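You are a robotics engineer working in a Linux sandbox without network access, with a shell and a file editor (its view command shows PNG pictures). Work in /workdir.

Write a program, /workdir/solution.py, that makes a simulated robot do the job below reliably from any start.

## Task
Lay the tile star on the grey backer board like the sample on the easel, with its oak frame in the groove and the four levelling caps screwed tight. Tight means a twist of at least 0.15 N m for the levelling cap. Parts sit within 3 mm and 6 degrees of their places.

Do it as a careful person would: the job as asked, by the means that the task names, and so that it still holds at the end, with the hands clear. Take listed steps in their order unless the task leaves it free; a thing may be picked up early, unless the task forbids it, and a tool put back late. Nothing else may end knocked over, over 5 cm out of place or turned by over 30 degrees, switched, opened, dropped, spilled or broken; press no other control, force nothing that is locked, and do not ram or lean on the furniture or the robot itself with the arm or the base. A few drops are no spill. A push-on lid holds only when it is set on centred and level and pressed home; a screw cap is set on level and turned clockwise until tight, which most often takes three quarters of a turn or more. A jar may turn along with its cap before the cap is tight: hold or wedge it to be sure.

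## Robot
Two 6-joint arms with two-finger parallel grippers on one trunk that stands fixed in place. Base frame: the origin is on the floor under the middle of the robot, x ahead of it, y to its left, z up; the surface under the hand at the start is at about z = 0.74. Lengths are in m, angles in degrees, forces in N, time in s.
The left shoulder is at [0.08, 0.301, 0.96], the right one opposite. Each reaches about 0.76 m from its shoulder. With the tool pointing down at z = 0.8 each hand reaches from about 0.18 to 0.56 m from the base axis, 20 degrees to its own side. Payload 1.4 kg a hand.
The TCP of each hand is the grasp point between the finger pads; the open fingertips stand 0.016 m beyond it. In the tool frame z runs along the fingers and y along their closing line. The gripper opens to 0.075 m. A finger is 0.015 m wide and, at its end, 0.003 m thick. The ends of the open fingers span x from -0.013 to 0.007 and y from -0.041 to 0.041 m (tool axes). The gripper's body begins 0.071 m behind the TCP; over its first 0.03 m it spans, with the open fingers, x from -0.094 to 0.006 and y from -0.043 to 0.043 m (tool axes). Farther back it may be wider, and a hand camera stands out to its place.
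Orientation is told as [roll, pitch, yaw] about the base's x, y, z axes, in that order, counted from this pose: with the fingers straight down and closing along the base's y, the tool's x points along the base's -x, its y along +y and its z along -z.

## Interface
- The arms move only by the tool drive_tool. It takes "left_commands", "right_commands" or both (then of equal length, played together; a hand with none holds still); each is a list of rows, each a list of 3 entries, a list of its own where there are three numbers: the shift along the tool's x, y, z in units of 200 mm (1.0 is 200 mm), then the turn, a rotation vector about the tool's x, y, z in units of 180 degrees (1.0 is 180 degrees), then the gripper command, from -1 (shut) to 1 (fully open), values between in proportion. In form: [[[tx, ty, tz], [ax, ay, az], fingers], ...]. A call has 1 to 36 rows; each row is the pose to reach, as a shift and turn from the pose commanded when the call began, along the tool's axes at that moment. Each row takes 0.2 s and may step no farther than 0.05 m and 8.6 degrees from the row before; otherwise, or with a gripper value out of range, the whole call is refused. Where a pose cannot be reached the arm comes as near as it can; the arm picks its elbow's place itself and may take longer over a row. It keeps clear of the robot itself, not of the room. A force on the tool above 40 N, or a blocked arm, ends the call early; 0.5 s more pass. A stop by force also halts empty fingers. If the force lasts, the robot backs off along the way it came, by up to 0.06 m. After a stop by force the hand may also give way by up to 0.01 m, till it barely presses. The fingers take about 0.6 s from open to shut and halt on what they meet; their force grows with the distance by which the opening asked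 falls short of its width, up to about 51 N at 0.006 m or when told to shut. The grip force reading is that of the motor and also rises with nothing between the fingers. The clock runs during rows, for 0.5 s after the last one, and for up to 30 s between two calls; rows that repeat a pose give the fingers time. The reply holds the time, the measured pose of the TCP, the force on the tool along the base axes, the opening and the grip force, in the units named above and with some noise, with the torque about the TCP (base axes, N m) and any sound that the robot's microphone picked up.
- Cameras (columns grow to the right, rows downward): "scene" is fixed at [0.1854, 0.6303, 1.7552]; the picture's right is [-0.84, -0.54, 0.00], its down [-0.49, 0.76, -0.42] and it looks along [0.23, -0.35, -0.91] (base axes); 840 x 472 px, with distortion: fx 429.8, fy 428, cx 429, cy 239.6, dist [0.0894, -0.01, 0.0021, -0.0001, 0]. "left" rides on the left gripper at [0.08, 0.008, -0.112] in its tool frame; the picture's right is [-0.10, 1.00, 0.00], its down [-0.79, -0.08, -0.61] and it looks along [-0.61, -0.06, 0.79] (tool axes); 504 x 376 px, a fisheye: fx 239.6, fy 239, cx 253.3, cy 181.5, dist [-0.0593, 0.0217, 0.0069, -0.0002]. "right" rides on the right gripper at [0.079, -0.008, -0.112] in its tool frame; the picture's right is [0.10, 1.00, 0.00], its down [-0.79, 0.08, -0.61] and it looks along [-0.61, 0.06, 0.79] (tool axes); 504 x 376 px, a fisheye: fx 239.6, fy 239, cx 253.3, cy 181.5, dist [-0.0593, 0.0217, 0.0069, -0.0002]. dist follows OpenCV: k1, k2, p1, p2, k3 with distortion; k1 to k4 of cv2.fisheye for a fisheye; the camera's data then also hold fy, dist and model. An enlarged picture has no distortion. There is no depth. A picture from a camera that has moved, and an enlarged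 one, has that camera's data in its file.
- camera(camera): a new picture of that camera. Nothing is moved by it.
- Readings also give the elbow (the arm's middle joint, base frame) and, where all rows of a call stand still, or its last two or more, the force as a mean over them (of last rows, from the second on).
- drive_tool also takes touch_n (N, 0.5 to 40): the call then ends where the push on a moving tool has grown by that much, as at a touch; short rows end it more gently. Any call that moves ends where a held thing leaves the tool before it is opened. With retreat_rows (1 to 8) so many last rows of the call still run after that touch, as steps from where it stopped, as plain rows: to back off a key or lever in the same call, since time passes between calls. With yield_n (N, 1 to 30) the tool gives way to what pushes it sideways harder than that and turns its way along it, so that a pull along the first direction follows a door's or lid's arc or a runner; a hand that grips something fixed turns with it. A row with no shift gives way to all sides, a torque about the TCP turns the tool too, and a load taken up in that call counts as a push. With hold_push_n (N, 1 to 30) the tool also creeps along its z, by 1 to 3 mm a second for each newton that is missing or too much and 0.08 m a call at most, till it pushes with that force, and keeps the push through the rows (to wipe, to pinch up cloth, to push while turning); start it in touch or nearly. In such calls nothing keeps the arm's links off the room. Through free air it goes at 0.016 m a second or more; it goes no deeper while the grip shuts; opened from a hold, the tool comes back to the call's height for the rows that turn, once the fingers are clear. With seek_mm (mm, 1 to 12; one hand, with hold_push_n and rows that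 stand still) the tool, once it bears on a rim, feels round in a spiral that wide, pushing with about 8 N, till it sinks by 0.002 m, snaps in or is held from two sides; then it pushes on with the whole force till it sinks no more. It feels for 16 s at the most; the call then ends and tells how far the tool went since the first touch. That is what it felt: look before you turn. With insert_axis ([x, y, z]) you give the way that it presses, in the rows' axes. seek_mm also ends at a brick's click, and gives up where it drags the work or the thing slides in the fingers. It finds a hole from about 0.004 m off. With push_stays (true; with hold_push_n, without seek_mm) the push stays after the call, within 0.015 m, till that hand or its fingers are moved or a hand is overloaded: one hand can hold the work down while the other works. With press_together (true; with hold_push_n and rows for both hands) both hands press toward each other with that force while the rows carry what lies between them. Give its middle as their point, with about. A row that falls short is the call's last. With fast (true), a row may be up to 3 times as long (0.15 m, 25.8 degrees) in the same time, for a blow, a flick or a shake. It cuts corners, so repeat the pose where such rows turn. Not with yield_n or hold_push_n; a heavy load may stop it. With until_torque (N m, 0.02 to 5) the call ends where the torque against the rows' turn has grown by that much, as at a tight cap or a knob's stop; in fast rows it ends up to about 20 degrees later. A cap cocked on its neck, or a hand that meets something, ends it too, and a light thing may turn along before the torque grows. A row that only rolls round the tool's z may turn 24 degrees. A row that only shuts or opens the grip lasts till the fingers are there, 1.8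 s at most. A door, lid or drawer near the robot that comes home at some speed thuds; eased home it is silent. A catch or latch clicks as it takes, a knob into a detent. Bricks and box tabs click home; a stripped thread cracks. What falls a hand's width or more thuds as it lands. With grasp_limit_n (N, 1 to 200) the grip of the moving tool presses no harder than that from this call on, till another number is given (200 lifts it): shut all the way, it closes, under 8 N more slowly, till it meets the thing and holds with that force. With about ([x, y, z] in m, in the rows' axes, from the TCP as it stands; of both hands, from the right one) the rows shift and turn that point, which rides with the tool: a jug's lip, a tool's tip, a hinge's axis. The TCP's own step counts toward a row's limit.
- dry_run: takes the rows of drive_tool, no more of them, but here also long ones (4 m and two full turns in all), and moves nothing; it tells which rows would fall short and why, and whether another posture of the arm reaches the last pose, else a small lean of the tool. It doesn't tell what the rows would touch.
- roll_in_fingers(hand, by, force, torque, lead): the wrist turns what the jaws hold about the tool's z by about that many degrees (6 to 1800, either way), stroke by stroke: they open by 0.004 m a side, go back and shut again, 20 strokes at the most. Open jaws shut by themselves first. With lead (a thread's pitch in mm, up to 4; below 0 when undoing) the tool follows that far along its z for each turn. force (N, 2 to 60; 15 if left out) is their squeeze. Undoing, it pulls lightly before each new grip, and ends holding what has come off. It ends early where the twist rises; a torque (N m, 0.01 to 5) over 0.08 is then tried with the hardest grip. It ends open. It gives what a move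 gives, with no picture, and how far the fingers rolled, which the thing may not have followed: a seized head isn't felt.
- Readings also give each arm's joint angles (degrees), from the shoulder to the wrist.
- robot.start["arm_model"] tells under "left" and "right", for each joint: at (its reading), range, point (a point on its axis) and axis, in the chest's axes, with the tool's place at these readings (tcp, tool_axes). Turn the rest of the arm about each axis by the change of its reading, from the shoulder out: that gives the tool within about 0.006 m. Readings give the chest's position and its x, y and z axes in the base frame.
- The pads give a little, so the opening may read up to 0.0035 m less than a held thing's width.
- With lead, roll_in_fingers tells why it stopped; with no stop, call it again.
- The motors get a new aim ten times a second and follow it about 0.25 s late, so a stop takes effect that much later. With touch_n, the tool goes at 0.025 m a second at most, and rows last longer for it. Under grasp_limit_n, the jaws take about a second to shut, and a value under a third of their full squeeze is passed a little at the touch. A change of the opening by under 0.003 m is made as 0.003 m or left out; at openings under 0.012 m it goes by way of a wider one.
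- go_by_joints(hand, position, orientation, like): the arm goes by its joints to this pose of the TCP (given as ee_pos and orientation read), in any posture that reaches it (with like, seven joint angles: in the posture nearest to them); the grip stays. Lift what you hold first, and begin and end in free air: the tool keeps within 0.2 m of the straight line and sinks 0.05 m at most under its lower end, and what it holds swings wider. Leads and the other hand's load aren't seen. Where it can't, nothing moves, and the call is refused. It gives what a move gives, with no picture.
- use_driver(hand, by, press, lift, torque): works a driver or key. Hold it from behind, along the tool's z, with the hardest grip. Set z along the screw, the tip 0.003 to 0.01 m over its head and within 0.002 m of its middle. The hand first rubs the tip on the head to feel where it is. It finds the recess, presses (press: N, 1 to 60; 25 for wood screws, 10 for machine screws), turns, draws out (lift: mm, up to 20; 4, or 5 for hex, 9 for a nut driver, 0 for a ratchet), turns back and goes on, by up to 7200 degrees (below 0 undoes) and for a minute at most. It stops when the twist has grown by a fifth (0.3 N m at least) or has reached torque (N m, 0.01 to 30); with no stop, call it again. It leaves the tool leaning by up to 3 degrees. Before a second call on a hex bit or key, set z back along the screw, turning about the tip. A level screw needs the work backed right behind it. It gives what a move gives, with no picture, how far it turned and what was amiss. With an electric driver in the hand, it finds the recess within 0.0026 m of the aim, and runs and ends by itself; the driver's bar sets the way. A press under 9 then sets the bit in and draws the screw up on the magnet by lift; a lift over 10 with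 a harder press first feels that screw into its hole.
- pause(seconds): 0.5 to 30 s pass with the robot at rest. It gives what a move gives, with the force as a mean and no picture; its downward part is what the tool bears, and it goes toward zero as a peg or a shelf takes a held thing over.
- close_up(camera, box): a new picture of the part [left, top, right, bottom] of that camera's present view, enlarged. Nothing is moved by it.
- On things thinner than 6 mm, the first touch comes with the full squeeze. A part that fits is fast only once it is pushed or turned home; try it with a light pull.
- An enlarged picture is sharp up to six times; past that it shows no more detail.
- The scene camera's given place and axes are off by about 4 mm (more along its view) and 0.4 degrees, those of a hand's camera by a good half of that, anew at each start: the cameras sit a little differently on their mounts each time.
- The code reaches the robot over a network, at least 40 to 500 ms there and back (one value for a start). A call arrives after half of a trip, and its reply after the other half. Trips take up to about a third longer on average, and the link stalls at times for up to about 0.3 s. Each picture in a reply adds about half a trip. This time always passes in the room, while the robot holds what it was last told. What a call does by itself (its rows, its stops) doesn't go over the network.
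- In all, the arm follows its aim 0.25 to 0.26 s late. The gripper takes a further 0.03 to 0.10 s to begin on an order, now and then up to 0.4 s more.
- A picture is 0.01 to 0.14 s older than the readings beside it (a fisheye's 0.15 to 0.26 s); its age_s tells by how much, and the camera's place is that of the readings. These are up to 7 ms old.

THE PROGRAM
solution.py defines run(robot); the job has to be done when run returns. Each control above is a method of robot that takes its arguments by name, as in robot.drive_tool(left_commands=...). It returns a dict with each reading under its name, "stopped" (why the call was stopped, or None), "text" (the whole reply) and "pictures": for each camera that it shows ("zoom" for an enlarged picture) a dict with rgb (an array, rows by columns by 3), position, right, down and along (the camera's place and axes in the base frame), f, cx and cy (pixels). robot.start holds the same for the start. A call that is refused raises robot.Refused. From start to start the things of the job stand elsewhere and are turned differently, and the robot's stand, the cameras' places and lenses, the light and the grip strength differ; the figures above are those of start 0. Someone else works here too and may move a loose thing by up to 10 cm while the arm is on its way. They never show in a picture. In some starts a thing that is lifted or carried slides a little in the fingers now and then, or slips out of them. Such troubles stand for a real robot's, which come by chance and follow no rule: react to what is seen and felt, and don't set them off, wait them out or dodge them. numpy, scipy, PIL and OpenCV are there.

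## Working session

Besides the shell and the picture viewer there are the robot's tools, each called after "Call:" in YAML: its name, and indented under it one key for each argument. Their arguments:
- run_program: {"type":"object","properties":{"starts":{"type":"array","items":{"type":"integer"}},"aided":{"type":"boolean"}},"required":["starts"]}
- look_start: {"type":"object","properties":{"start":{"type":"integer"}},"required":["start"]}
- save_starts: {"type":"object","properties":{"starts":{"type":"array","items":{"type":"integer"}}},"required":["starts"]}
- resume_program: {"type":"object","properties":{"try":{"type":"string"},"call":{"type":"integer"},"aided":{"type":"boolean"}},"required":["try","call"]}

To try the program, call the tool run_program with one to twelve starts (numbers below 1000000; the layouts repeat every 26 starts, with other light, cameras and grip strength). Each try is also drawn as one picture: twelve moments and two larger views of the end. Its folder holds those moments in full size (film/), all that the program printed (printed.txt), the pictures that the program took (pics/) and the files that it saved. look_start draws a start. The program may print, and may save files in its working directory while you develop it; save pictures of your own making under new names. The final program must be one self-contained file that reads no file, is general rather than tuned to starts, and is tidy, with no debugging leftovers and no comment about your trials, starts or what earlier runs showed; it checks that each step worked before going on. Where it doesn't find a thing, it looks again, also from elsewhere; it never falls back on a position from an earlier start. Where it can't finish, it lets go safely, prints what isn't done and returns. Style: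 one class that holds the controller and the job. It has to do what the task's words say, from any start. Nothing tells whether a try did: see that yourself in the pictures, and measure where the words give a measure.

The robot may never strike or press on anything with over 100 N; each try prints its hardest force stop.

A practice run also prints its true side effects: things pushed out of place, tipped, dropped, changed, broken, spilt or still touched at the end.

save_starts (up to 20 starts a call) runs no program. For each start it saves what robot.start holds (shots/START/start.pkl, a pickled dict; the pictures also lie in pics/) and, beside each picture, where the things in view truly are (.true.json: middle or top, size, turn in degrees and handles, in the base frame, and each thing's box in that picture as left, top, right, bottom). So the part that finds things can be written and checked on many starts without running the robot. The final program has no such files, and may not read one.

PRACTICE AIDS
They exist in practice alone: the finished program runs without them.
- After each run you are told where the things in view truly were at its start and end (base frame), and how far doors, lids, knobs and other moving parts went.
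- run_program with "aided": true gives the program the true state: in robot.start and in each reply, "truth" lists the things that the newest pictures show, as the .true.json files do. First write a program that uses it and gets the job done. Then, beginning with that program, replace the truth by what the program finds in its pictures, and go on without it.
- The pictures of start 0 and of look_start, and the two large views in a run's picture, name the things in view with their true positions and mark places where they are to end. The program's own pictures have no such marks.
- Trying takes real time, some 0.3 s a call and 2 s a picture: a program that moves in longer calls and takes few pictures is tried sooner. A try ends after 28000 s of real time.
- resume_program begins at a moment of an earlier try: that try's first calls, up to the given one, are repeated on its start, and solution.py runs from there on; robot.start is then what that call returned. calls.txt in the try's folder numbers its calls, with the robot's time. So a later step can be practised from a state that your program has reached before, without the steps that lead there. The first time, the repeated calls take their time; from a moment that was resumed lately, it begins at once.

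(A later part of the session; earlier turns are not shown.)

```bash
cd /workdir && ls && cat rs.sh && wc -l src/*.py && cat src/c_see.py
```

```text
__pycache__
ba0.py
ba1.py
ba2.py
ba3.py
ba4.py
build.sh
dev
ed.py
fing.py
g0.py
g1.py
hy.py
kin0.py
lay.py
lg.py
mp.py
ortho.py
pics
q1.py
rb.sh
rd.sh
rs.sh
runs
sheet.py
shots
solution.py
sp.py
src
src_bak1
src_bak2
src_bak3
start0
sv.py
t1.py
t10.py
t11.py
t12.py
t13.py
t13a.py
t13b.py
t14.py
t15.py
t16.py
t17.py
t18.py
t19.py
t2.py
t20.py
t21.py
t22.py
t23.py
t24.py
t25.py
t26.py
t27.py
t28.py
t29.py
t3.py
t30.py
t31.py
t4.py
t40.py
t41.py
t42.py
t43.py
t44.py
t45.py
t46.py
t47.py
t48.py
t49.py
t5.py
t50.py
t51.py
t52.py
t53.py
t54.py
t55.py
t56.py
t57.py
t58.py
t59.py
t6.py
t60.py
t61.py
t62.py
t7.py
t8.py
t9.py
tr.py
v
#!/bin/bash
# rs.sh run [from] [to]: short digest of say.txt (uneventful seats are counted only)
python3 - "$@" <<'P'
import sys,re
a=sys.argv[1:]+[0,9999][len(sys.argv)-2:];out=[]
for l in open(f'/workdir/runs/{a[0]}/say.txt'):
    w=l.split()
    if not w or not w[0].isdigit() or not int(a[1])<=int(w[0])<=int(a[2]): continue
    l=re.sub(r'(\.\d\d)\d{3,}',r'\1',re.sub(r'\[ ','[',' '.join(w)))
    if w[1] in('seen','down','held','board'): continue
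    if w[1]=='SEAT': out.append(f'{w[0]}:{w[2][0]}{w[3]}{w[4][0].upper()}')
    elif w[1]=='miss': out.append('.')
    elif w[1]=='stop': out.append('t'+w[3])
    elif w[1]=='END': out+=[x for x in w[2:] if '!' in x]
    elif w[1]=='INSPECT':
        n=[x for x in w[3:]];sc=min(n,key=lambda x:float(x[3:7]),default='');z=max(n,key=lambda x:int(x.rstrip('!').split(',')[-1]),default='')
        out.append(f'<{w[0]} INS{w[2]} '+' '.join(dict.fromkeys([sc,z]+[x for x in n if '!' in x]))+'>')
    else: out.append('<'+l[:130]+'>')
print(a[0],' '.join(out).replace(' .','.'))
P
   225 src/a_head.py
   152 src/b_shapes.py
   599 src/c_see.py
   152 src/d_move.py
   406 src/e_plan.py
    89 src/f_start.py
   272 src/g_hold.py
   165 src/h_job.py
     4 src/z_run.py
  2064 total

    # ---- Readings and calibration ----

    @staticmethod
    def tool_reading(reply, hand):
        turn = Rotation.from_euler("xyz", reply[hand + "_orientation"], degrees=True).as_matrix()
        return pose(turn @ DOWN, reply[hand + "_ee_pos"])

    @staticmethod
    def camera_reading(picture):
        axes = np.array([picture["right"], picture["down"], picture["along"]]).T
        return pose(Rotation.from_matrix(axes).as_matrix(), picture["position"])

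    def joint_errors(self, hand, q, play):
        """How far the joints truly lie from their readings q."""
        error = self.arms[hand].error
        result = error[OFFSET] + error[SAG] * gravity_torques(*arm_chain(hand, q))
        result[0] -= error[PLAY] * play
        return result

    def true_chain(self, hand, q, play):
        points, axes, tool = arm_chain(hand, q + self.joint_errors(hand, q, play))
        base = self.arms[hand].error[BASE]
        return points + base, axes, shift(*base) @ tool

    def true_tool(self, hand):
        arm = self.arms[hand]
        return self.true_chain(hand, arm.q, arm.play)[2]

    def true_mount(self, hand):
        arm = self.arms[hand]
        return from_twist(arm.error[MOUNT]) @ arm.mount

    def camera_of(self, view):
        return view.correction @ self.true_chain(view.hand, view.q, view.play)[2] @ self.true_mount(view.hand)

    def add_sighting(self, view, found, part=None):
        """Keep a fit of the board, or of a part on the table, for calibration."""
        information = found.information + np.diag(np.r_[[3.0] * 3, [0.05] * 3] ** -2)
        noise = np.linalg.inv(information) + np.diag(np.r_[[0.08 * DEG] * 3, [0.4 * MM] * 3] ** 2)
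        self.sightings.append(SimpleNamespace(
            hand=view.hand, q=view.q, play=view.play, part=part, seen=inverse(self.camera_of(view)) @ found.pose,
            whiten=np.linalg.cholesky(np.linalg.inv(noise * (4 if part else 1))).T,
            load=gravity_torques(*arm_chain(view.hand, view.q)), quality=found.score**4 * found.share))

    def calibrate(self, rounds=3):
        """Fit both arms' errors, the board's pose and the parts' places to all sightings."""
        arms = list(self.arms.values())
        count = len(ERROR_USUAL)
        first = 2 * count
        for _ in range(rounds):
            firmness = np.r_[np.concatenate([arm.spread for arm in arms]),
                             np.tile([0.05, 0.05, 0.03], 1 + len(self.parts))] ** -2
            normal, pull = np.diag(firmness), np.zeros(len(firmness))
            pull[:first] = np.concatenate([arm.error - arm.usual for arm in arms])
            pull *= firmness
            for sighting in self.sightings:
                points, axes, tool = self.true_chain(sighting.hand, sighting.q, sighting.play)
                seen = tool @ self.true_mount(sighting.hand) @ sighting.seen
                axes, points = np.r_[axes, tool[:3, :3].T], np.r_[points, [tool[:3, 3]] * 3]
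                turns = np.c_[axes, np.cross(axes, seen[:3, 3] - points)]
                slides = np.c_[np.zeros((3, 3)), tool[:3, :3].T]
                effect = np.r_[turns, slides, turns[:6] * sighting.load[:, None], -sighting.play * turns[:1],
                               np.eye(6)[3:], -np.eye(6)[[3, 4, 2]]]
                effect = sighting.whiten @ np.c_[effect[:, :3] @ seen[:3, :3], effect[:, 3:] @ seen[:3, :3]].T
                due = sighting.part.pose if sighting.part else self.board
                miss = sighting.whiten @ to_twist(inverse(due) @ seen)
                sighting.miss = np.sqrt(np.mean(miss**2))
                weight = 1 / (1 + (sighting.miss / 2) ** 2)
                number = sighting.part.number + 1 if sighting.part else 0
                unknowns = np.r_[count * list(SIDE).index(sighting.hand) + np.arange(count),
                                 first + 3 * number + np.arange(3)]
                normal[np.ix_(unknowns, unknowns)] += weight * effect.T @ effect
                pull[unknowns] += weight * effect.T @ miss
            step = -np.linalg.solve(normal, pull)
            for k, arm in enumerate(arms):
                arm.error += step[k * count:(k + 1) * count]
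            moves = step[first:].reshape(-1, 3)
            self.board = flat(self.board[:2, 3] + moves[0, :2], TABLE + BED_HEIGHT, yaw_of(self.board) + moves[0, 2])
            for part, move in zip(self.parts, moves[1:]):
                part.pose = flat(part.pose[:2, 3] + move[:2], TABLE, yaw_of(part.pose) + move[2])

    # ---- Pictures ----

    def look(self, hand, box=WIDE_VIEW, margin=11):
        """Take an undistorted picture with a hand's camera, and mask the gripper in it."""
        picture = self.robot.close_up(camera=hand, box=box)["pictures"]["zoom"]
        arm = self.arms[hand]
        self.note_joints(hand, arm_joints(hand, self.camera_reading(picture) @ inverse(arm.mount))[0])
        rgb = cv2.GaussianBlur(picture["rgb"].astype(np.float32), (0, 0), 0.7)
        view = SimpleNamespace(hand=hand, rgb=rgb * (100 / max(np.median(rgb[:len(rgb) * 2 // 3]), 30)),
                               f=picture["f"], centre=np.array([picture["cx"], picture["cy"]]),
                               q=arm.q, play=arm.play, correction=np.eye(4), free=np.ones(rgb.shape[:2], np.uint8))
        body = np.array(list(product((-0.094, 0.008), (-0.046, 0.046), (-0.06, -0.08))))
        for hull in [*finger_hulls(arm.opening), body]:
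            corners = self.project(view, apply(inverse(self.true_mount(hand)), hull))
            cv2.fillConvexPoly(view.free, cv2.convexHull(np.clip(corners, -9000, 9000).astype(np.int32)), 0)
        view.free = cv2.erode(view.free, np.ones((margin, margin), np.uint8), borderValue=0)
        return view

    def note_joints(self, hand, q):
        """Take in new joint readings, and follow the play in the base joint."""
        arm = self.arms[hand]
        arm.play = float(np.clip(arm.play + (q[0] - arm.q[0]) / max(arm.error[PLAY], 0.02 * DEG), -1, 1))
        arm.q = q

    @staticmethod
    def project(view, points):
        """Pixels of points given in the camera's frame."""
        return points[..., :2] / np.maximum(points[..., 2:], 0.004) * view.f + view.centre

    def in_sight(self, view, points, blocks=()):
        """Which points of the room show in a view."""
        camera = self.camera_of(view)
        local = apply(inverse(camera), points)
        column, row = np.clip(self.project(view, local), 0, np.array(view.free.shape[::-1]) - 1).astype(int).T
        return (view.free[row, column] > 0) & (local[:, 2] > 0.03) & ~hidden(points, camera[:3, 3], blocks)

    def fit(self, view, edges, guess, spread, blocks=(), reach=4 * MM, others=()):
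        """Lay a thing's edges on those of a picture, and of any others, starting from a guess of its pose.

        The spread says how far each turn and shift may be off, and reach how far to seek each edge.
        The score is near 1 where all edges in sight were found, and the share tells how many are in sight.
        """
        sights, count = [], 0
        for each in (view, *others):
            eye = apply(inverse(guess), self.camera_of(each)[:3, 3]) - edges[:, 0]
            facing = np.einsum("nfk,nk->nf", edges[:, 2:], unit(eye)).max(1) > 0.1
            shown = facing & self.in_sight(each, apply(guess, edges[:, 0]), blocks)
            count += facing.sum()
            if shown.sum() >= 10:
                sights.append((each, edges[shown]))
                scale = each.f / np.median(np.linalg.norm(eye[shown], axis=1))
        result = SimpleNamespace(pose=guess, score=0.0, share=sum(len(shown) for _, shown in sights) / max(count, 1),
                                 information=np.zeros((6, 6)))
        if not sights:
            return result
        firmness = np.diag(np.asarray(spread, float) ** -2)
        twist = np.zeros(6)
        width = max(reach * scale / 2, 1.0)
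        for width in (width, max(width / 2, 1.0), max(width / 5, 0.8)):
            readings = [self.edge_offsets(*sight, guess @ from_twist(twist), 2.5 * width + 1) for sight in sights]
            effect, offsets, strength = map(np.concatenate, zip(*readings))
            step = np.zeros(6)
            for blur in np.geomspace(width, max(width / 2.5, 0.6), 8):
                belief = strength**2 * np.exp(-0.5 * ((offsets - (effect @ step)[:, None]) / blur) ** 2)
                total = belief.sum(1) + 1e-9
                weight = total / (total + 0.08) / (0.6 + 0.5 * blur) ** 2
                information = effect.T * weight @ effect
                due = (belief * offsets).sum(1) / total
                step = np.linalg.solve(information + firmness, effect.T @ (weight * due) - firmness @ twist)
            twist = to_twist(from_twist(twist) @ from_twist(step))
        result.pose, result.information = guess @ from_twist(twist), information
        result.score = (strength * np.exp(-0.5 * (offsets - (effect @ step)[:, None]) ** 2)).max(1).mean()
        return result

    def edge_offsets(self, view, edges, frame, reach):
        """For each edge point: how a twist of its frame moves it across its edge, and the picture's edges near it."""
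        points, frame = edges[:, 0], inverse(self.camera_of(view)) @ frame
        local = apply(frame, points)
        pixels = self.project(view, local)
        along = unit(self.project(view, apply(frame, points + edges[:, 1] * MM)) - pixels)
        across = along[:, ::-1] * [1, -1]
        slope = np.c_[across, -(across * local[:, :2]).sum(1) / local[:, 2]] * view.f / local[:, 2:] @ frame[:3, :3]
        return np.c_[np.cross(points, slope), slope], *self.edge_peaks(view, pixels, along, across, reach)

    def refine(self, view, edges, guess, spread, blocks=(), reaches=(4 * MM, 1.5 * MM), others=()):
        """Fit again and again, seeking the edges ever nearer."""
        for reach in reaches:
            found = self.fit(view, edges, guess, spread, blocks, reach, others)
            guess = found.pose
        return found

    def fit_jointly(self, views, kind, guess, spread, blocks, reach):
        """Fit a part to several views at once. For the score, each view may be a little off."""
        found = self.refine(views[0], EDGES[kind], guess, spread, blocks, (reach, 3 * MM, 2.5 * MM), views[1:])
        fits = [self.fit(view, EDGES[kind], found.pose, [0.3 * DEG] * 3 + [1 * MM] * 3, blocks, 2 * MM) for view in views]
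        found.score = np.average([fit.score for fit in fits], weights=[fit.share + 1e-6 for fit in fits])
        return found

    @staticmethod
    def edge_peaks(view, pixels, along, across, reach):
        """The places and strengths (0 to 1) of the picture's edges on short lines across the given pixels."""
        steps = np.arange(-np.ceil(reach) - 1, np.ceil(reach) + 1.1, 0.5)
        lines = pixels[:, None] + across[:, None] * steps[:, None]
        colours = sum(cv2.remap(view.rgb, (lines + along[:, None] * k).astype(np.float32), None, cv2.INTER_LINEAR,
                                borderMode=cv2.BORDER_REPLICATE) for k in range(-3, 4)) / 7
        change = np.linalg.norm(colours[:, 2:] - colours[:, :-2], axis=2)
        before, here, after = change[:, :-2], change[:, 1:-1], change[:, 2:]
        peak = (here > before) & (here >= after)
        offsets = steps[2:-2] + 0.25 * (after - before) / np.maximum(2 * here - before - after, 1e-6) * peak
        return offsets, peak * here**2 / (here**2 + 5.0**2)

    def plan_view(self, view, plane, half, cell=2 * MM, blocks=()):
        """The picture as if taken square on a plane: its colours, where they hold, and each cell's place."""
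        steps, camera = np.arange(-half, half, cell), self.camera_of(view)
        places = apply(plane, np.dstack([*np.meshgrid(steps, steps), np.zeros((len(steps),) * 2)]))
        local = apply(inverse(camera), places)
        pixels = self.project(view, local).astype(np.float32)
        valid = (cv2.remap(view.free, pixels, None, cv2.INTER_NEAREST) > 0) & (local[..., 2] > 0.03)
        valid &= np.linalg.norm(local, axis=2) < 0.6
        valid[valid] = ~hidden(places[valid], camera[:3, 3], blocks)
        return SimpleNamespace(rgb=cv2.remap(view.rgb, pixels, None, cv2.INTER_LINEAR), valid=valid,
                               places=places, cell=cell, axes=plane[:3, :3])

    def table_view(self, view, height, blocks):
        """A plan view of all that a camera shows at a height above the table."""
        ahead = apply(self.true_chain(view.hand, view.q, view.play)[2], [0, 0, 0.24])
        return self.plan_view(view, flat(ahead, TABLE + height, 0.0), 0.32, blocks=blocks)

    @staticmethod
    def peaks(scores, apart, floor, count):
        """The cells of the highest peaks of a map."""
        size = 2 * int(apart) + 1
        tops = cv2.dilate(scores.astype(np.float32), np.ones((size, size), np.uint8))
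        rows, columns = np.nonzero((scores.astype(np.float32) >= tops) & (scores > floor))
        cells = []
        for k in np.argsort(-scores[rows, columns]):
            if len(cells) < count and all(np.hypot(rows[k] - r, columns[k] - c) > apart for r, c in cells):
< truncated lines 344-475 >
...         + [(1, rz(yaw) @ point * MM) for point in product((-60, 0, 60), (-14, 14), (0,))])
                  for yaw in np.arange(0, 180, 3) * DEG]
        return self.match(plans[0], valid, [oak, 1 - oak], probes, 0.62, count)

    def spot_parts(self, view):
        """All parts that a view shows standing on the table."""
        fixed = self.easel_blocks() + [self.board_block()]
        low, middle, top = (self.table_view(view, height * MM, fixed) for height in (3, 10, 21))
        if low.valid.sum() < 200:
            return []
        red = (np.minimum(self.redness(low.rgb), self.redness(top.rgb)) > 0.15) & top.valid
        guesses = self.match_tiles(middle, 12) + [("cap", shift(*place)) for place in self.blobs(low, red, 5)]
        guesses += [("strip", guess) for guess in self.match_strips([low, top], 6)]
        guesses = [(kind, flat(guess[:2, 3], TABLE, yaw_of(guess))) for kind, guess in guesses]
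        parts = []
        for kind, guess in guesses:
            others = [part_block(*other) for other in guesses if not self.same_place(kind, guess, other[1])]
            found = self.fit(view, EDGES[kind], guess, [1 * DEG, 1 * DEG, 4 * DEG, 5 * MM, 5 * MM, 2 * MM],
                             fixed + others)
            if found.score > GOOD_FIT[kind] and found.share > 0.55:
                distance = np.linalg.norm((self.camera_of(view) - guess)[:3, 3])
                found.kind, found.quality = kind, found.score**2 * found.share / distance
                parts.append(found)
        parts.sort(key=lambda part: -part.quality)
        return [part for k, part in enumerate(parts)
                if not any(self.same_place(other.kind, other.pose, part.pose) for other in parts[:k])]

    def stray_guesses(self, view, kind):
        """Poses from which to fit a part that may lie on anything, and tilted or on its side."""
        plan, eye = self.table_view(view, 0.02, self.easel_blocks()), self.camera_of(view)[:3, 3]

        def raised(place, height):
            return eye + (place - eye) * (TABLE + height * MM - eye[2]) / (place[2] - eye[2])

        def tilts(*angles):
            return [np.eye(3)] + [rz(yaw * DEG) @ ry(angle * DEG) @ rz(-yaw * DEG)
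                                  for angle, yaw in product(angles, range(0, 360, 45))]

        if plan.valid.sum() < 200:
            return []
        if kind in TILES:
            cool = plan.rgb[..., 1:].max(2) - plan.rgb[..., 0] > 0.06 * (plan.rgb.sum(2) + 30)
            planes = [pose(turn, raised(place, height)) for place in self.blobs(plan, cool, 12)
                      for height, turn in [(10, np.eye(3)), *product([27], tilts(16, 32))]]
            return [guess for plane in planes for seen, guess in self.match_tiles(self.plan_view(view, plane, 0.07), 1)
                    if seen == kind]
        if kind == "cap":
            middles = [pose(turn, raised(place, height)) for place in self.blobs(plan, self.redness(plan.rgb) > 0.15, 6)
                       for height, turn in product((12, 26, 40), [rx(np.pi), *tilts(18, 36, 103)])]
        else:
            middles = [pose(bar[:3, :3] @ ry(pitch * DEG) @ rx(roll * DEG), raised(bar[:3, 3], height))
                       for bar in self.match_strips([plan], 8)
                       for (height, pitch), roll in product([(9, 0), *product((20, 34), (-7, 0, 7))], (0, 90))]
        return [middle @ shift(z=-SIZE[kind][2] / 2) for middle in middles]

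    def spot_stray(self, views, kind):
        """The best fit of a part that is not on the list, however it lies, or None."""
        blocks = self.obstacles()
        solids = blocks + [part_block(part.kind, part.pose) for part in self.parts]

        def possible(frame, depth):
            lowest = apply(frame, PART_POINTS[kind])[:, 2].min() - TABLE
            return -depth < lowest < 0.05 and gaps(middle_of(kind, frame)[None], solids)[0] > 8 * MM - depth

        def best(fits, depth, count):
            fits = [found for found in fits if found.share > 0.45 and possible(found.pose, depth)]
            return sorted(fits, key=lambda found: -found.score * min(found.share, 0.8) ** 0.3)[:count]

        spread = [6 * DEG] * 3 + [6 * MM] * 3
        rough = [self.fit(views[0], EDGES[kind], guess, spread, blocks, 9 * MM, views[1:])
                 for view in views for guess in self.stray_guesses(view, kind) if possible(guess, 12 * MM)]
        fits = [self.fit_jointly(views, kind, found.pose, spread, blocks, 6 * MM) for found in best(rough, 9 * MM, 20)]
        return next((found for found in best(fits, 6 * MM, 1) if found.score > LAID_FIT[kind]), None)

    @staticmethod
    def same_place(kind, frame, other):
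        """Whether another pose lies within a part's footprint."""
        return np.all(np.abs((inverse(frame) @ other)[:2, 3]) < SIZE[kind][:2] / 2 + 4 * MM)

    @staticmethod
    def turned_like(kind, frame, other):
        """Of the poses in which a part looks the same, the one that is turned most like another."""
        turn = (yaw_of(other) - yaw_of(frame) + np.pi) % (2 * np.pi) - np.pi
        return {"cap": turn, "strip": np.pi * (abs(turn) > np.pi / 2)}.get(kind, 0.0)

    def loose(self, kind=None):
        return [part for part in self.parts if not part.placed and kind in (None, part.kind)]

    def enlist(self, kind, frame):
        self.parts.append(SimpleNamespace(kind=kind, pose=frame, number=len(self.parts), placed=False, cleared=0))
        return self.parts[-1]

    def list_part(self, found):
        """The entry in the list for a part that was seen on the table. It is made where the part is new."""
        def apart(part):
            offset = (inverse(part.pose) @ found.pose)[:2, 3]
            return np.linalg.norm(offset * [0.4 if part.kind == "strip" else 1, 1])

        part = min(self.loose(found.kind), key=apart, default=None)
        if part is None or apart(part) > 0.028:
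            part = self.enlist(found.kind, flat(found.pose[:2, 3], TABLE, yaw_of(found.pose)))
        return part

    def survey_view(self, view):
        """Enter what a view shows of the table into the list of parts and into the calibration."""
        board = self.fit(view, EDGES["board"], self.board, [1 * DEG] * 3 + [5 * MM] * 3, reach=6 * MM)
        if board.score > 0.75 and board.share > 0.5:
            self.add_sighting(view, board)
        for found in self.spot_parts(view):
            if np.abs((inverse(self.board) @ found.pose)[:2, 3]).max() < 0.125:
                continue
            part = self.list_part(found)
            turn = pose(rz(self.turned_like(part.kind, found.pose, part.pose)))
            spread = np.kron(np.eye(2), turn[:3, :3])
            found.pose, found.information = found.pose @ turn, spread.T @ found.information @ spread
            if part.kind == "cap":
                found.information[2], found.information[:, 2] = 0, 0
            self.add_sighting(view, found, part)
        self.calibrate()

    def sight_blocks(self, hand, *ignored):
        """What may hide an edge from a hand's camera."""
        held = self.arms[hand].held
        blocks = self.obstacles(held and held.part, *ignored)
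        return blocks + [part_block(held.part.kind, self.true_tool(hand) @ held.pose)] if held else blocks

    def seek(self, view, edges, guess, spread, blocks, enough):
        """Fit a thing, also where it stands, or the camera does, up to a centimetre from where it is thought."""
        found = self.refine(view, edges, guess, spread, blocks)
        if found.score < enough:
            fits = [self.refine(view, edges, shift(*np.array(offset) * MM) @ guess, spread, blocks)
                    for offset in product((-5, 0, 5), (-5, 0, 5), (-3, 3))]
            found = max([found, *fits], key=lambda fit: fit.score * min(fit.share / (found.share + 1e-9), 1))
        return self.refine(view, edges, found.pose, spread, blocks, (1.5 * MM,))

    def refit(self, view, part, guess=None):
        """Fit a part that is about where it is listed. One that stands on the table or is laid stays level."""
        level = part.placed or part.pose[2, 3] == TABLE
        tilt, rise = (0.3 * DEG, 0.7 * MM) if level else (2 * DEG, 2 * MM)
        found = self.seek(view, EDGES[part.kind], part.pose if guess is None else guess,
                          [tilt, tilt, 3 * DEG, 4 * MM, 4 * MM, rise], self.sight_blocks(view.hand, part),
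                          GOOD_FIT[part.kind] + 0.1)
        if level:
            found.pose = flat(found.pose[:2, 3], found.pose[2, 3], yaw_of(found.pose))
        found.good = found.score > GOOD_FIT[part.kind]
        return found

    def pattern_differs(self, view, kind, frame):
        """Whether a view clearly shows a tile of another kind or turn than this one."""
        if kind not in TILES:
            return False
        top = frame @ shift(z=SIZE[kind][2])
        clear, seen_kind, seen = self.read_tile(self.plan_view(view, top, 0.035, 1 * MM), top)
        return clear > 1.5 and (seen_kind != kind or (inverse(top) @ seen)[0, 0] < 0.5)

    def missing(self):
        """The kinds of which a part is not on the list."""
        return [kind for kind in SLOT if sum(part.kind.endswith(kind) for part in self.parts) < 4]

    def take_stock(self, views):
        """Strike from the list the loose parts that the views show to be gone, and add those that are missing."""
        for part in self.loose():
            fits = [self.refit(view, part) for view in views
                    if np.linalg.norm((self.camera_of(view) - part.pose)[:3, 3]) < 0.4]
            if any(found.share > 0.6 for found in fits) and not any(found.good and found.share > 0.4 for found in fits):
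                self.forget(part)
        for kind in self.missing() * 2:
            found = kind in self.missing() and self.spot_stray(views, kind)
            if found:
                self.robot.say('FOUND', round(found.score, 2), round(found.share, 2), settled(kind, found.pose)[0], tw(settled(kind, found.pose)[1]))
                part = self.enlist(*settled(kind, found.pose))
                for slot in self.slots:
                    if slot.kind == part.kind and not slot.part and self.lies_in(slot, part.pose):
                        self.lay(part, slot)
        self.widen_extent()

    def widen_extent(self):
        """The tabletop is known to reach as far as things have stood on it."""
        points = [apply(inverse(self.board) @ part.pose, PART_POINTS[part.kind])[:, :2] for part in self.parts]
        points = np.concatenate([self.extent] + [each + rim for each in points for rim in (-8 * MM, 8 * MM)])
        self.extent = np.array([points.min(0), points.max(0)])

    def forget(self, part):
        self.parts = [other for other in self.parts if other is not part]

    def fit_held(self, view):
        """Measure how the held part sits in the fingers: as it was taken, unless it has clearly slid.

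        A picture says little about how deep a strip sits, so that is only tried in steps.
        """
        held = self.arms[view.hand].held
        kind, tool = held.part.kind, self.true_tool(view.hand)
        pads = shift(*apply(inverse(held.taken), [0, 0, 0.01]))
        edges, taken = moved_edges(inverse(pads), EDGES[kind]), tool @ held.taken @ pads
        closing = np.abs(held.taken[1, :3])
        firm = np.r_[[1 * DEG] * 3, (1.5 - 0.5 * closing) * MM]
        loose = np.r_[(1 + 4 * closing) * DEG, (4 - 3 * closing) * MM]
        if kind == "cap":
            firm[5] = 0.6 * MM
        if kind == "strip":
            firm, loose[5] = np.array([0.5 * DEG, 0.3 * DEG, 0.5 * DEG, 2 * MM, 1 * MM, 0.2 * MM]), 0.05 * MM
        found = stayed = self.fit(view, edges, taken, firm, reach=2.5 * MM)
        for drop, swing in product((0, 5 * MM), (0, 8 * DEG, -8 * DEG)):
            guess = shift(z=-drop) @ tool @ turned(ry(swing), np.array([0, 0, 0.01])) @ held.taken @ pads
            slid = self.refine(view, edges, guess, loose)
            slid.score -= 0.1 + 10 * drop
            little = np.linalg.norm(to_twist(inverse(taken) @ slid.pose)[:3]) < 13 * DEG
            if little and slid.score > found.score and slid.share > 0.7 * stayed.share:
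                found = slid
        self.robot.say('held', round(stayed.score, 2), round(found.score, 2), tw(inverse(taken) @ found.pose))
        good = found.score > GOOD_FIT[kind] - (0.1 if found is stayed else 0.2)
        if good:
            held.pose = inverse(tool) @ found.pose @ inverse(pads)
            held.taken = held.taken if found is stayed else held.pose
        return good

    def lies_in(self, slot, frame):
        """Whether a part at this pose lies in a slot, or so nearly that the frame's strips will square it."""
        off = inverse(self.board @ slot.frame) @ frame
        off = off @ pose(rz(self.turned_like(slot.kind, off, np.eye(4))))
        corners = FOOTPRINT[slot.kind]
        limits = {"strip": (7, 4.5, 3.5), "cap": (4.5, 4.5, 9)}.get(slot.kind, (6.5, 6.5, 3.5))
        self.last = np.abs(apply(off, corners) - corners).max(0) / MM
        return np.all(np.abs(apply(off, corners) - corners) < np.array(limits) * MM)

    def is_laid(self, views, slot):
        """Whether the views show a laid part in its place, as far as they show that place."""
        tilt, rise = (2 * DEG, 3 * MM) if len(views) > 1 else (0.2 * DEG, 0.4 * MM)
        found = self.fit_jointly(views, slot.kind, slot.part.pose, [tilt / 2, tilt, 3 * DEG, 4 * MM, 4 * MM, rise],
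                                 self.obstacles(slot.part), 4 * MM)
        self.lies_in(slot, found.pose); self.notes.append(f"{slot.kind[0]}{slot.quarter}:{found.score:.2f}/{found.share:.1f}/" + ",".join(f"{x:.0f}" for x in self.last) + "!" * bool(not (found.score > LAID_FIT[slot.kind] and self.lies_in(slot, found.pose)) and found.share > (0.3 if len(views) > 1 else 0.5)))
        return found.share < (0.3 if len(views) > 1 else 0.5) or (
            found.score > LAID_FIT[slot.kind] and self.lies_in(slot, found.pose))

    def lay(self, part, slot):
        """Count a part as laid in a slot."""
        slot.part, slot.turned, part.placed, self.inspected = part, 0.0, True, False
        part.pose = self.board @ slot.frame @ shift(z=THREAD * (part.kind == "cap"))

    def fit_board(self, view):
        """The board's pose as this view shows it. Once they are framed, the tiles count as part of it."""
        edges = [EDGES["board"]]
        if all(self.filled("strip", quarter) for quarter in range(4)):
            edges += [moved_edges(slot.frame, EDGES[slot.kind][::2])
                      for slot in self.slots if slot.part and slot.kind in TILES]
        found = self.seek(view, np.concatenate(edges), self.board, [0.25 * DEG] * 3 + [2 * MM] * 3,
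                          self.sight_blocks(view.hand), 0.75)
        self.robot.say('board', round(found.score, 2), round(found.share, 2), tw(inverse(self.board) @ found.pose))
        return found.pose if found.score > 0.6 and found.share > 0.15 else self.board
```

```bash
cd /workdir && cat src/h_job.py && cat src/f_start.py
```

```text
    # ---- The job ----

    def open_slots(self):
        """The slots whose turn it is. A strip that is tilted in goes before the tiles.

        The strips go in clockwise from the far one, which leaves their tails free; far caps go first.
        """
        def rank(slot):
            within = {"strip": -slot.quarter % 4, "cap": slot.quarter in (1, 2)}.get(slot.kind, 0)
            return (-1, 0) if slot.early else (list(SLOT).index(slot.kind), within)

        slots = [slot for slot in self.slots if not slot.part]
        return [slot for slot in slots if rank(slot) == min(map(rank, slots))]

    def clear_away(self, place, spared=None):
        """Move the loose part that is most in the way of reaching a place."""
        def hindrance(part):
            base = np.array([0.06, 0.3 * np.sign(place[1]), place[2]])
            way = place + unit(base - place) * np.array([[0], [0.05], [0.1]])
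            return gaps(way, [part_block(part.kind, part.pose)]).min()

        for part in sorted(self.loose(), key=hindrance)[:5]:
            if part.cleared < 2 and part is not spared and hindrance(part) < 0.15:
                part.cleared += 1
                if self.move(part, shunned=place):
                    return
        raise Unfinished("there is no way to get at a part or at its place")

    def strays(self):
        """The loose parts that have fallen over or do not rest on the table, the highest first."""
        parts = [part for part in self.loose() if part.cleared < 4 and (part.kind not in SLOT or part.pose[2, 3] != TABLE)]
        return sorted(parts, key=lambda part: -middle_of(part.kind, part.pose)[2])

    def put_right(self, part):
        """Bring a stray part to stand on the table, or else to where it can be stood up."""
        part.cleared += 1
        self.suspect |= gaps(apply(part.pose, PART_POINTS[part.kind]), [self.board_block()]).min() < 0.02
        starts = part.kind == "fallen strip" and self.beginnings(part, 1)
        if starts:
            self.pick(starts[0])
            return self.hand_over(starts[0].hand)
        tippings = [SimpleNamespace(hand=hand, grip=grasp.tool, cost=0.0)
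                    for hand, grasp in product(SIDE, self.grasps(part.kind)) if grasp.tips]
        if not self.move(part, tippings):
            self.push_one([part])

    def fill(self, slots):
        """Seat a part in one of the slots, or else do what has to come before that."""
        kind = slots[0].kind
        parts = self.loose(kind)
        if not parts:
            self.search(self.board[:3, 3], 50)
            if not self.loose(kind) and not self.strays():
                raise Unfinished(f"a {NAME[kind]} that can be laid was not found")
            return
        if not any(start.cost < AWKWARD[kind] for part in parts for start in self.beginnings(part, 1)):
            if self.push_one(parts):
                return
        start = self.direct_way(parts, slots)
        if start:
            self.pick(start)
            return self.seat(start.hand, slots)
        endings = self.endings(slots, self.obstacles())
        if not endings:
            return self.clear_away((self.board @ slots[0].frame)[:3, 3])
        if not any(self.move(part, endings) for part in parts) and not self.push_one(parts):
            self.clear_away(parts[0].pose[:3, 3], parts[0])

    def push_one(self, parts):
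        """Push one of the parts to where it is easier to take. Tells whether there was a way to."""
        way = min(filter(None, map(self.pushing, parts)), key=lambda option: option.cost, default=None)
        if way:
            self.robot.say('DRAG', way.part.kind, way.part.pose[:2, 3], (way.move @ way.part.pose)[:2, 3], way.hand, round((apply(way.tools[0], [0, 0, TIP])[2] - TABLE) / MM), round(np.arccos(-way.tools[0][2, 2]) / DEG), round(way.cost, 1))
            self.push(way)
        return way is not None

    def inspect(self):
        """Look over the board. Parts that are not in their places have to be found anew."""
        views = self.views_of(self.board[:3, 3], 0.13)
        if not views:
            raise Setback("the board cannot be looked at")
        self.inspected, self.suspect = True, False
        self.notes = []
        for slot in [slot for slot in self.slots if slot.part and not slot.tight and not self.is_laid(views, slot)]:
            print(f"A {NAME[slot.kind]} is not in its place")
            self.doubts.append(slot.part.pose[:3, 3])
            self.forget(slot.part)
            slot.part = None
        self.robot.say('INSPECT', len(views), *self.notes)
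        if self.missing() and not self.doubts:
            self.take_stock(views)

    def step(self):
        """Do the next thing. Tells whether there was anything left to do."""
        slots = self.open_slots()
        holding = [hand for hand, arm in self.arms.items() if arm.held]
        slack = [slot for slot in self.slots if slot.kind == "cap" and slot.part and not slot.tight]
        capless = not any(self.filled("cap", quarter) for quarter in range(4))
        if holding:
            self.put_aside(holding[0])
        elif self.doubts:
            self.search(self.doubts.pop(), 6)
        elif self.strays():
            self.put_right(self.strays()[0])
        elif self.suspect or not self.inspected and not slack and (not slots or slots[0].kind == "cap" and capless):
            self.inspect()
        elif slack:
            self.tighten(slack[0])
        elif slots:
            self.fill(slots)
        else:
            return False
        return True

    def work(self):
        """Work step by step, and plan anew after each setback."""
        setbacks = 0
        for _ in range(150):
            try:
                self.robot.keep(self)
                if not self.step():
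                    return
            except (Setback, self.robot.Refused) as setback:
                setbacks += 1
                print(f"Setback: {setback}")
                if setbacks > 12:
                    break
        raise Unfinished("too much went wrong")

    def choose_early_strips(self):
        """Mark the strips that would be hard to reach over the tiles."""
        blocks = self.obstacles(*self.loose())
        blocks += [block(self.board @ slot.frame, *LAID_TILE) for slot in self.slots if slot.kind in TILES]
        for slot in self.slots:
            slot.early = slot.kind == "strip" and not any(way.cost < 3.7 for way in self.endings([slot], blocks, 1))

    def withdraw(self, hand):
        """Set down what a hand still holds, and park it."""
        arm = self.arms[hand]
        with suppress(Setback, Unfinished, self.robot.Refused):
            if arm.held:
                self.put_aside(hand)
        with suppress(Setback, self.robot.Refused):
            if arm.held:
                tool = self.true_tool(hand)
                height = apply(tool @ arm.held.pose, PART_POINTS[arm.held.part.kind])[:, 2].min() - TABLE
                self.slide(hand, [shift(z=-height) @ tool], touch_n=4)
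                self.let_go(hand, OPENING[arm.held.part.kind])
        with suppress(Setback, self.robot.Refused):
            if not arm.parked:
                self.park(hand)

    def do_job(self):
        try:
            self.get_ready()
            self.choose_early_strips()
            self.work()
        except (Setback, Unfinished, self.robot.Refused) as reason:
            print(f"Cannot go on: {reason}")
        for hand in SIDE:
            self.withdraw(hand)
        undone = [f"a {NAME[slot.kind]} is not {'tight' if slot.part else 'laid'}" for slot in self.slots
                  if not slot.part or slot.kind == "cap" and not slot.tight]
        print("Not done: " + ", ".join(undone) if undone else "The star is laid and framed, and its caps are tight")

    # ---- Getting to know the table ----

    def park(self, hand):
        goal = self.polar(hand, 35 * DEG, 0.31, 0.97)
        way = self.parts and self.route(hand, goal, self.arms[hand].opening)
        self.swing(hand, way or [goal])
        self.arms[hand].parked = True

    def find_board(self, hand):
        """Look about for the board, then calibrate the arm on it from several sides."""
        for bearing, radius, z in ((-30, 0.46, 0.95), (-42, 0.44, 0.98), (-18, 0.46, 0.98), (-30, 0.36, 1.0)):
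            self.swing(hand, [self.polar(hand, bearing * DEG, radius, z, 8 * DEG)], grip=1.0)
            view = self.look(hand)
            found = self.spot_board(view)
            if found.score > 0.7:
                break
        else:
            raise Unfinished("the board was not found")
        if self.board is None:
            self.board = flat(found.pose[:2, 3], TABLE + BED_HEIGHT, yaw_of(found.pose))
        self.add_sighting(view, found)
        self.calibrate(5)
        target = self.board[:3, 3] - rz(self.bearing(hand, self.board[:3, 3]))[:, 0] * 0.03
        for distance, *angles in ((0.15, 35, 15, 0), (0.10, 60, 10, -15), (0.13, 5, 30, 15), (0.16, -25, 5, 10),
                                  (0.10, -55, 15, 0), (0.09, 0, 10, -15)):
            tool = self.stance(hand, target, distance, *np.array(angles) * DEG)
            if tool is None:
                continue
            self.swing(hand, [tool])
            view = self.look(hand)
            found = self.fit(view, EDGES["board"], self.board, [2 * DEG] * 3 + [8 * MM] * 3, reach=10 * MM)
            if found.score < 0.7:
                found = self.spot_board(view)
            if found.score > 0.7:
                self.add_sighting(view, found)
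                self.calibrate()
        self.fit_fingers(self.look(hand, FINGER_VIEW))

    def find_easel(self, hand):
        side = SIDE[hand]
        self.swing(hand, [self.tool_pose(self.board[:3, 3] + [-0.03, 0.08 * side, 0.2], -18 * DEG * side, 55 * DEG)])
        found = self.spot_easel(self.look(hand))
        if found.score > 0.7:
            self.easel = found.pose

    def get_ready(self):
        """Calibrate both arms and list all the parts."""
        for hand in sorted(SIDE, key=lambda hand: -abs(self.true_tool(hand)[1, 3])):
            self.park(hand)
        for hand in SIDE:
            self.find_board(hand)
            if self.easel is None:
                self.find_easel(hand)
            for bearing, radius, z, lean in SURVEY:
                self.swing(hand, [self.polar(hand, bearing * DEG, radius, z, lean * DEG)])
                self.survey_view(self.look(hand))
            self.park(hand)
        for kind in SLOT:
            seen = sorted(self.loose(kind), key=lambda part: -sum(each.quality for each in self.sightings if each.part is part))
            for part in seen[4:]:
                self.forget(part)
        self.widen_extent()

    def views_of(self, place, distance=0.16):
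        """Look at a place from three sides, with the arm that is nearer to it, as far as that can be done."""
        hand, views = "left" if place[1] > 0 else "right", []
        for spin, lean, roll in np.array([(25, 0, -16), (0, 26, 0), (-25, 0, 16)]) * DEG:
            tools = (self.stance(hand, place, distance, spin, lean + more * DEG, roll) for more in (0, 15, 30))
            tool = next((tool for tool in tools
                         if tool is not None and self.clearance(hand, tool, OPEN, self.obstacles()) > 0.015), None)
            if tool is not None:
                with suppress(Setback):
                    self.go(hand, tool, OPEN)
                    views.append(self.look(hand))
                    views[-1].correction = self.board @ inverse(self.fit_board(views[-1]))
        return views

    def search(self, place, count):
        """Take stock at a place, and at so many places around it as long as a part is missing."""
        places = [np.r_[place[:2] + 0.13 * np.array(step), TABLE] for step in product(range(-9, 10), repeat=2)]
        for each in sorted(places, key=lambda each: np.linalg.norm(each - place)):
            local = apply(inverse(self.board), each)[:2]
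            views = np.all((local > self.extent[0] - 0.07) & (local < self.extent[1] + 0.07)) and self.views_of(each)
            if views:
                self.take_stock(views)
                count -= 1
                if count < 0 or not self.missing():
                    return
```

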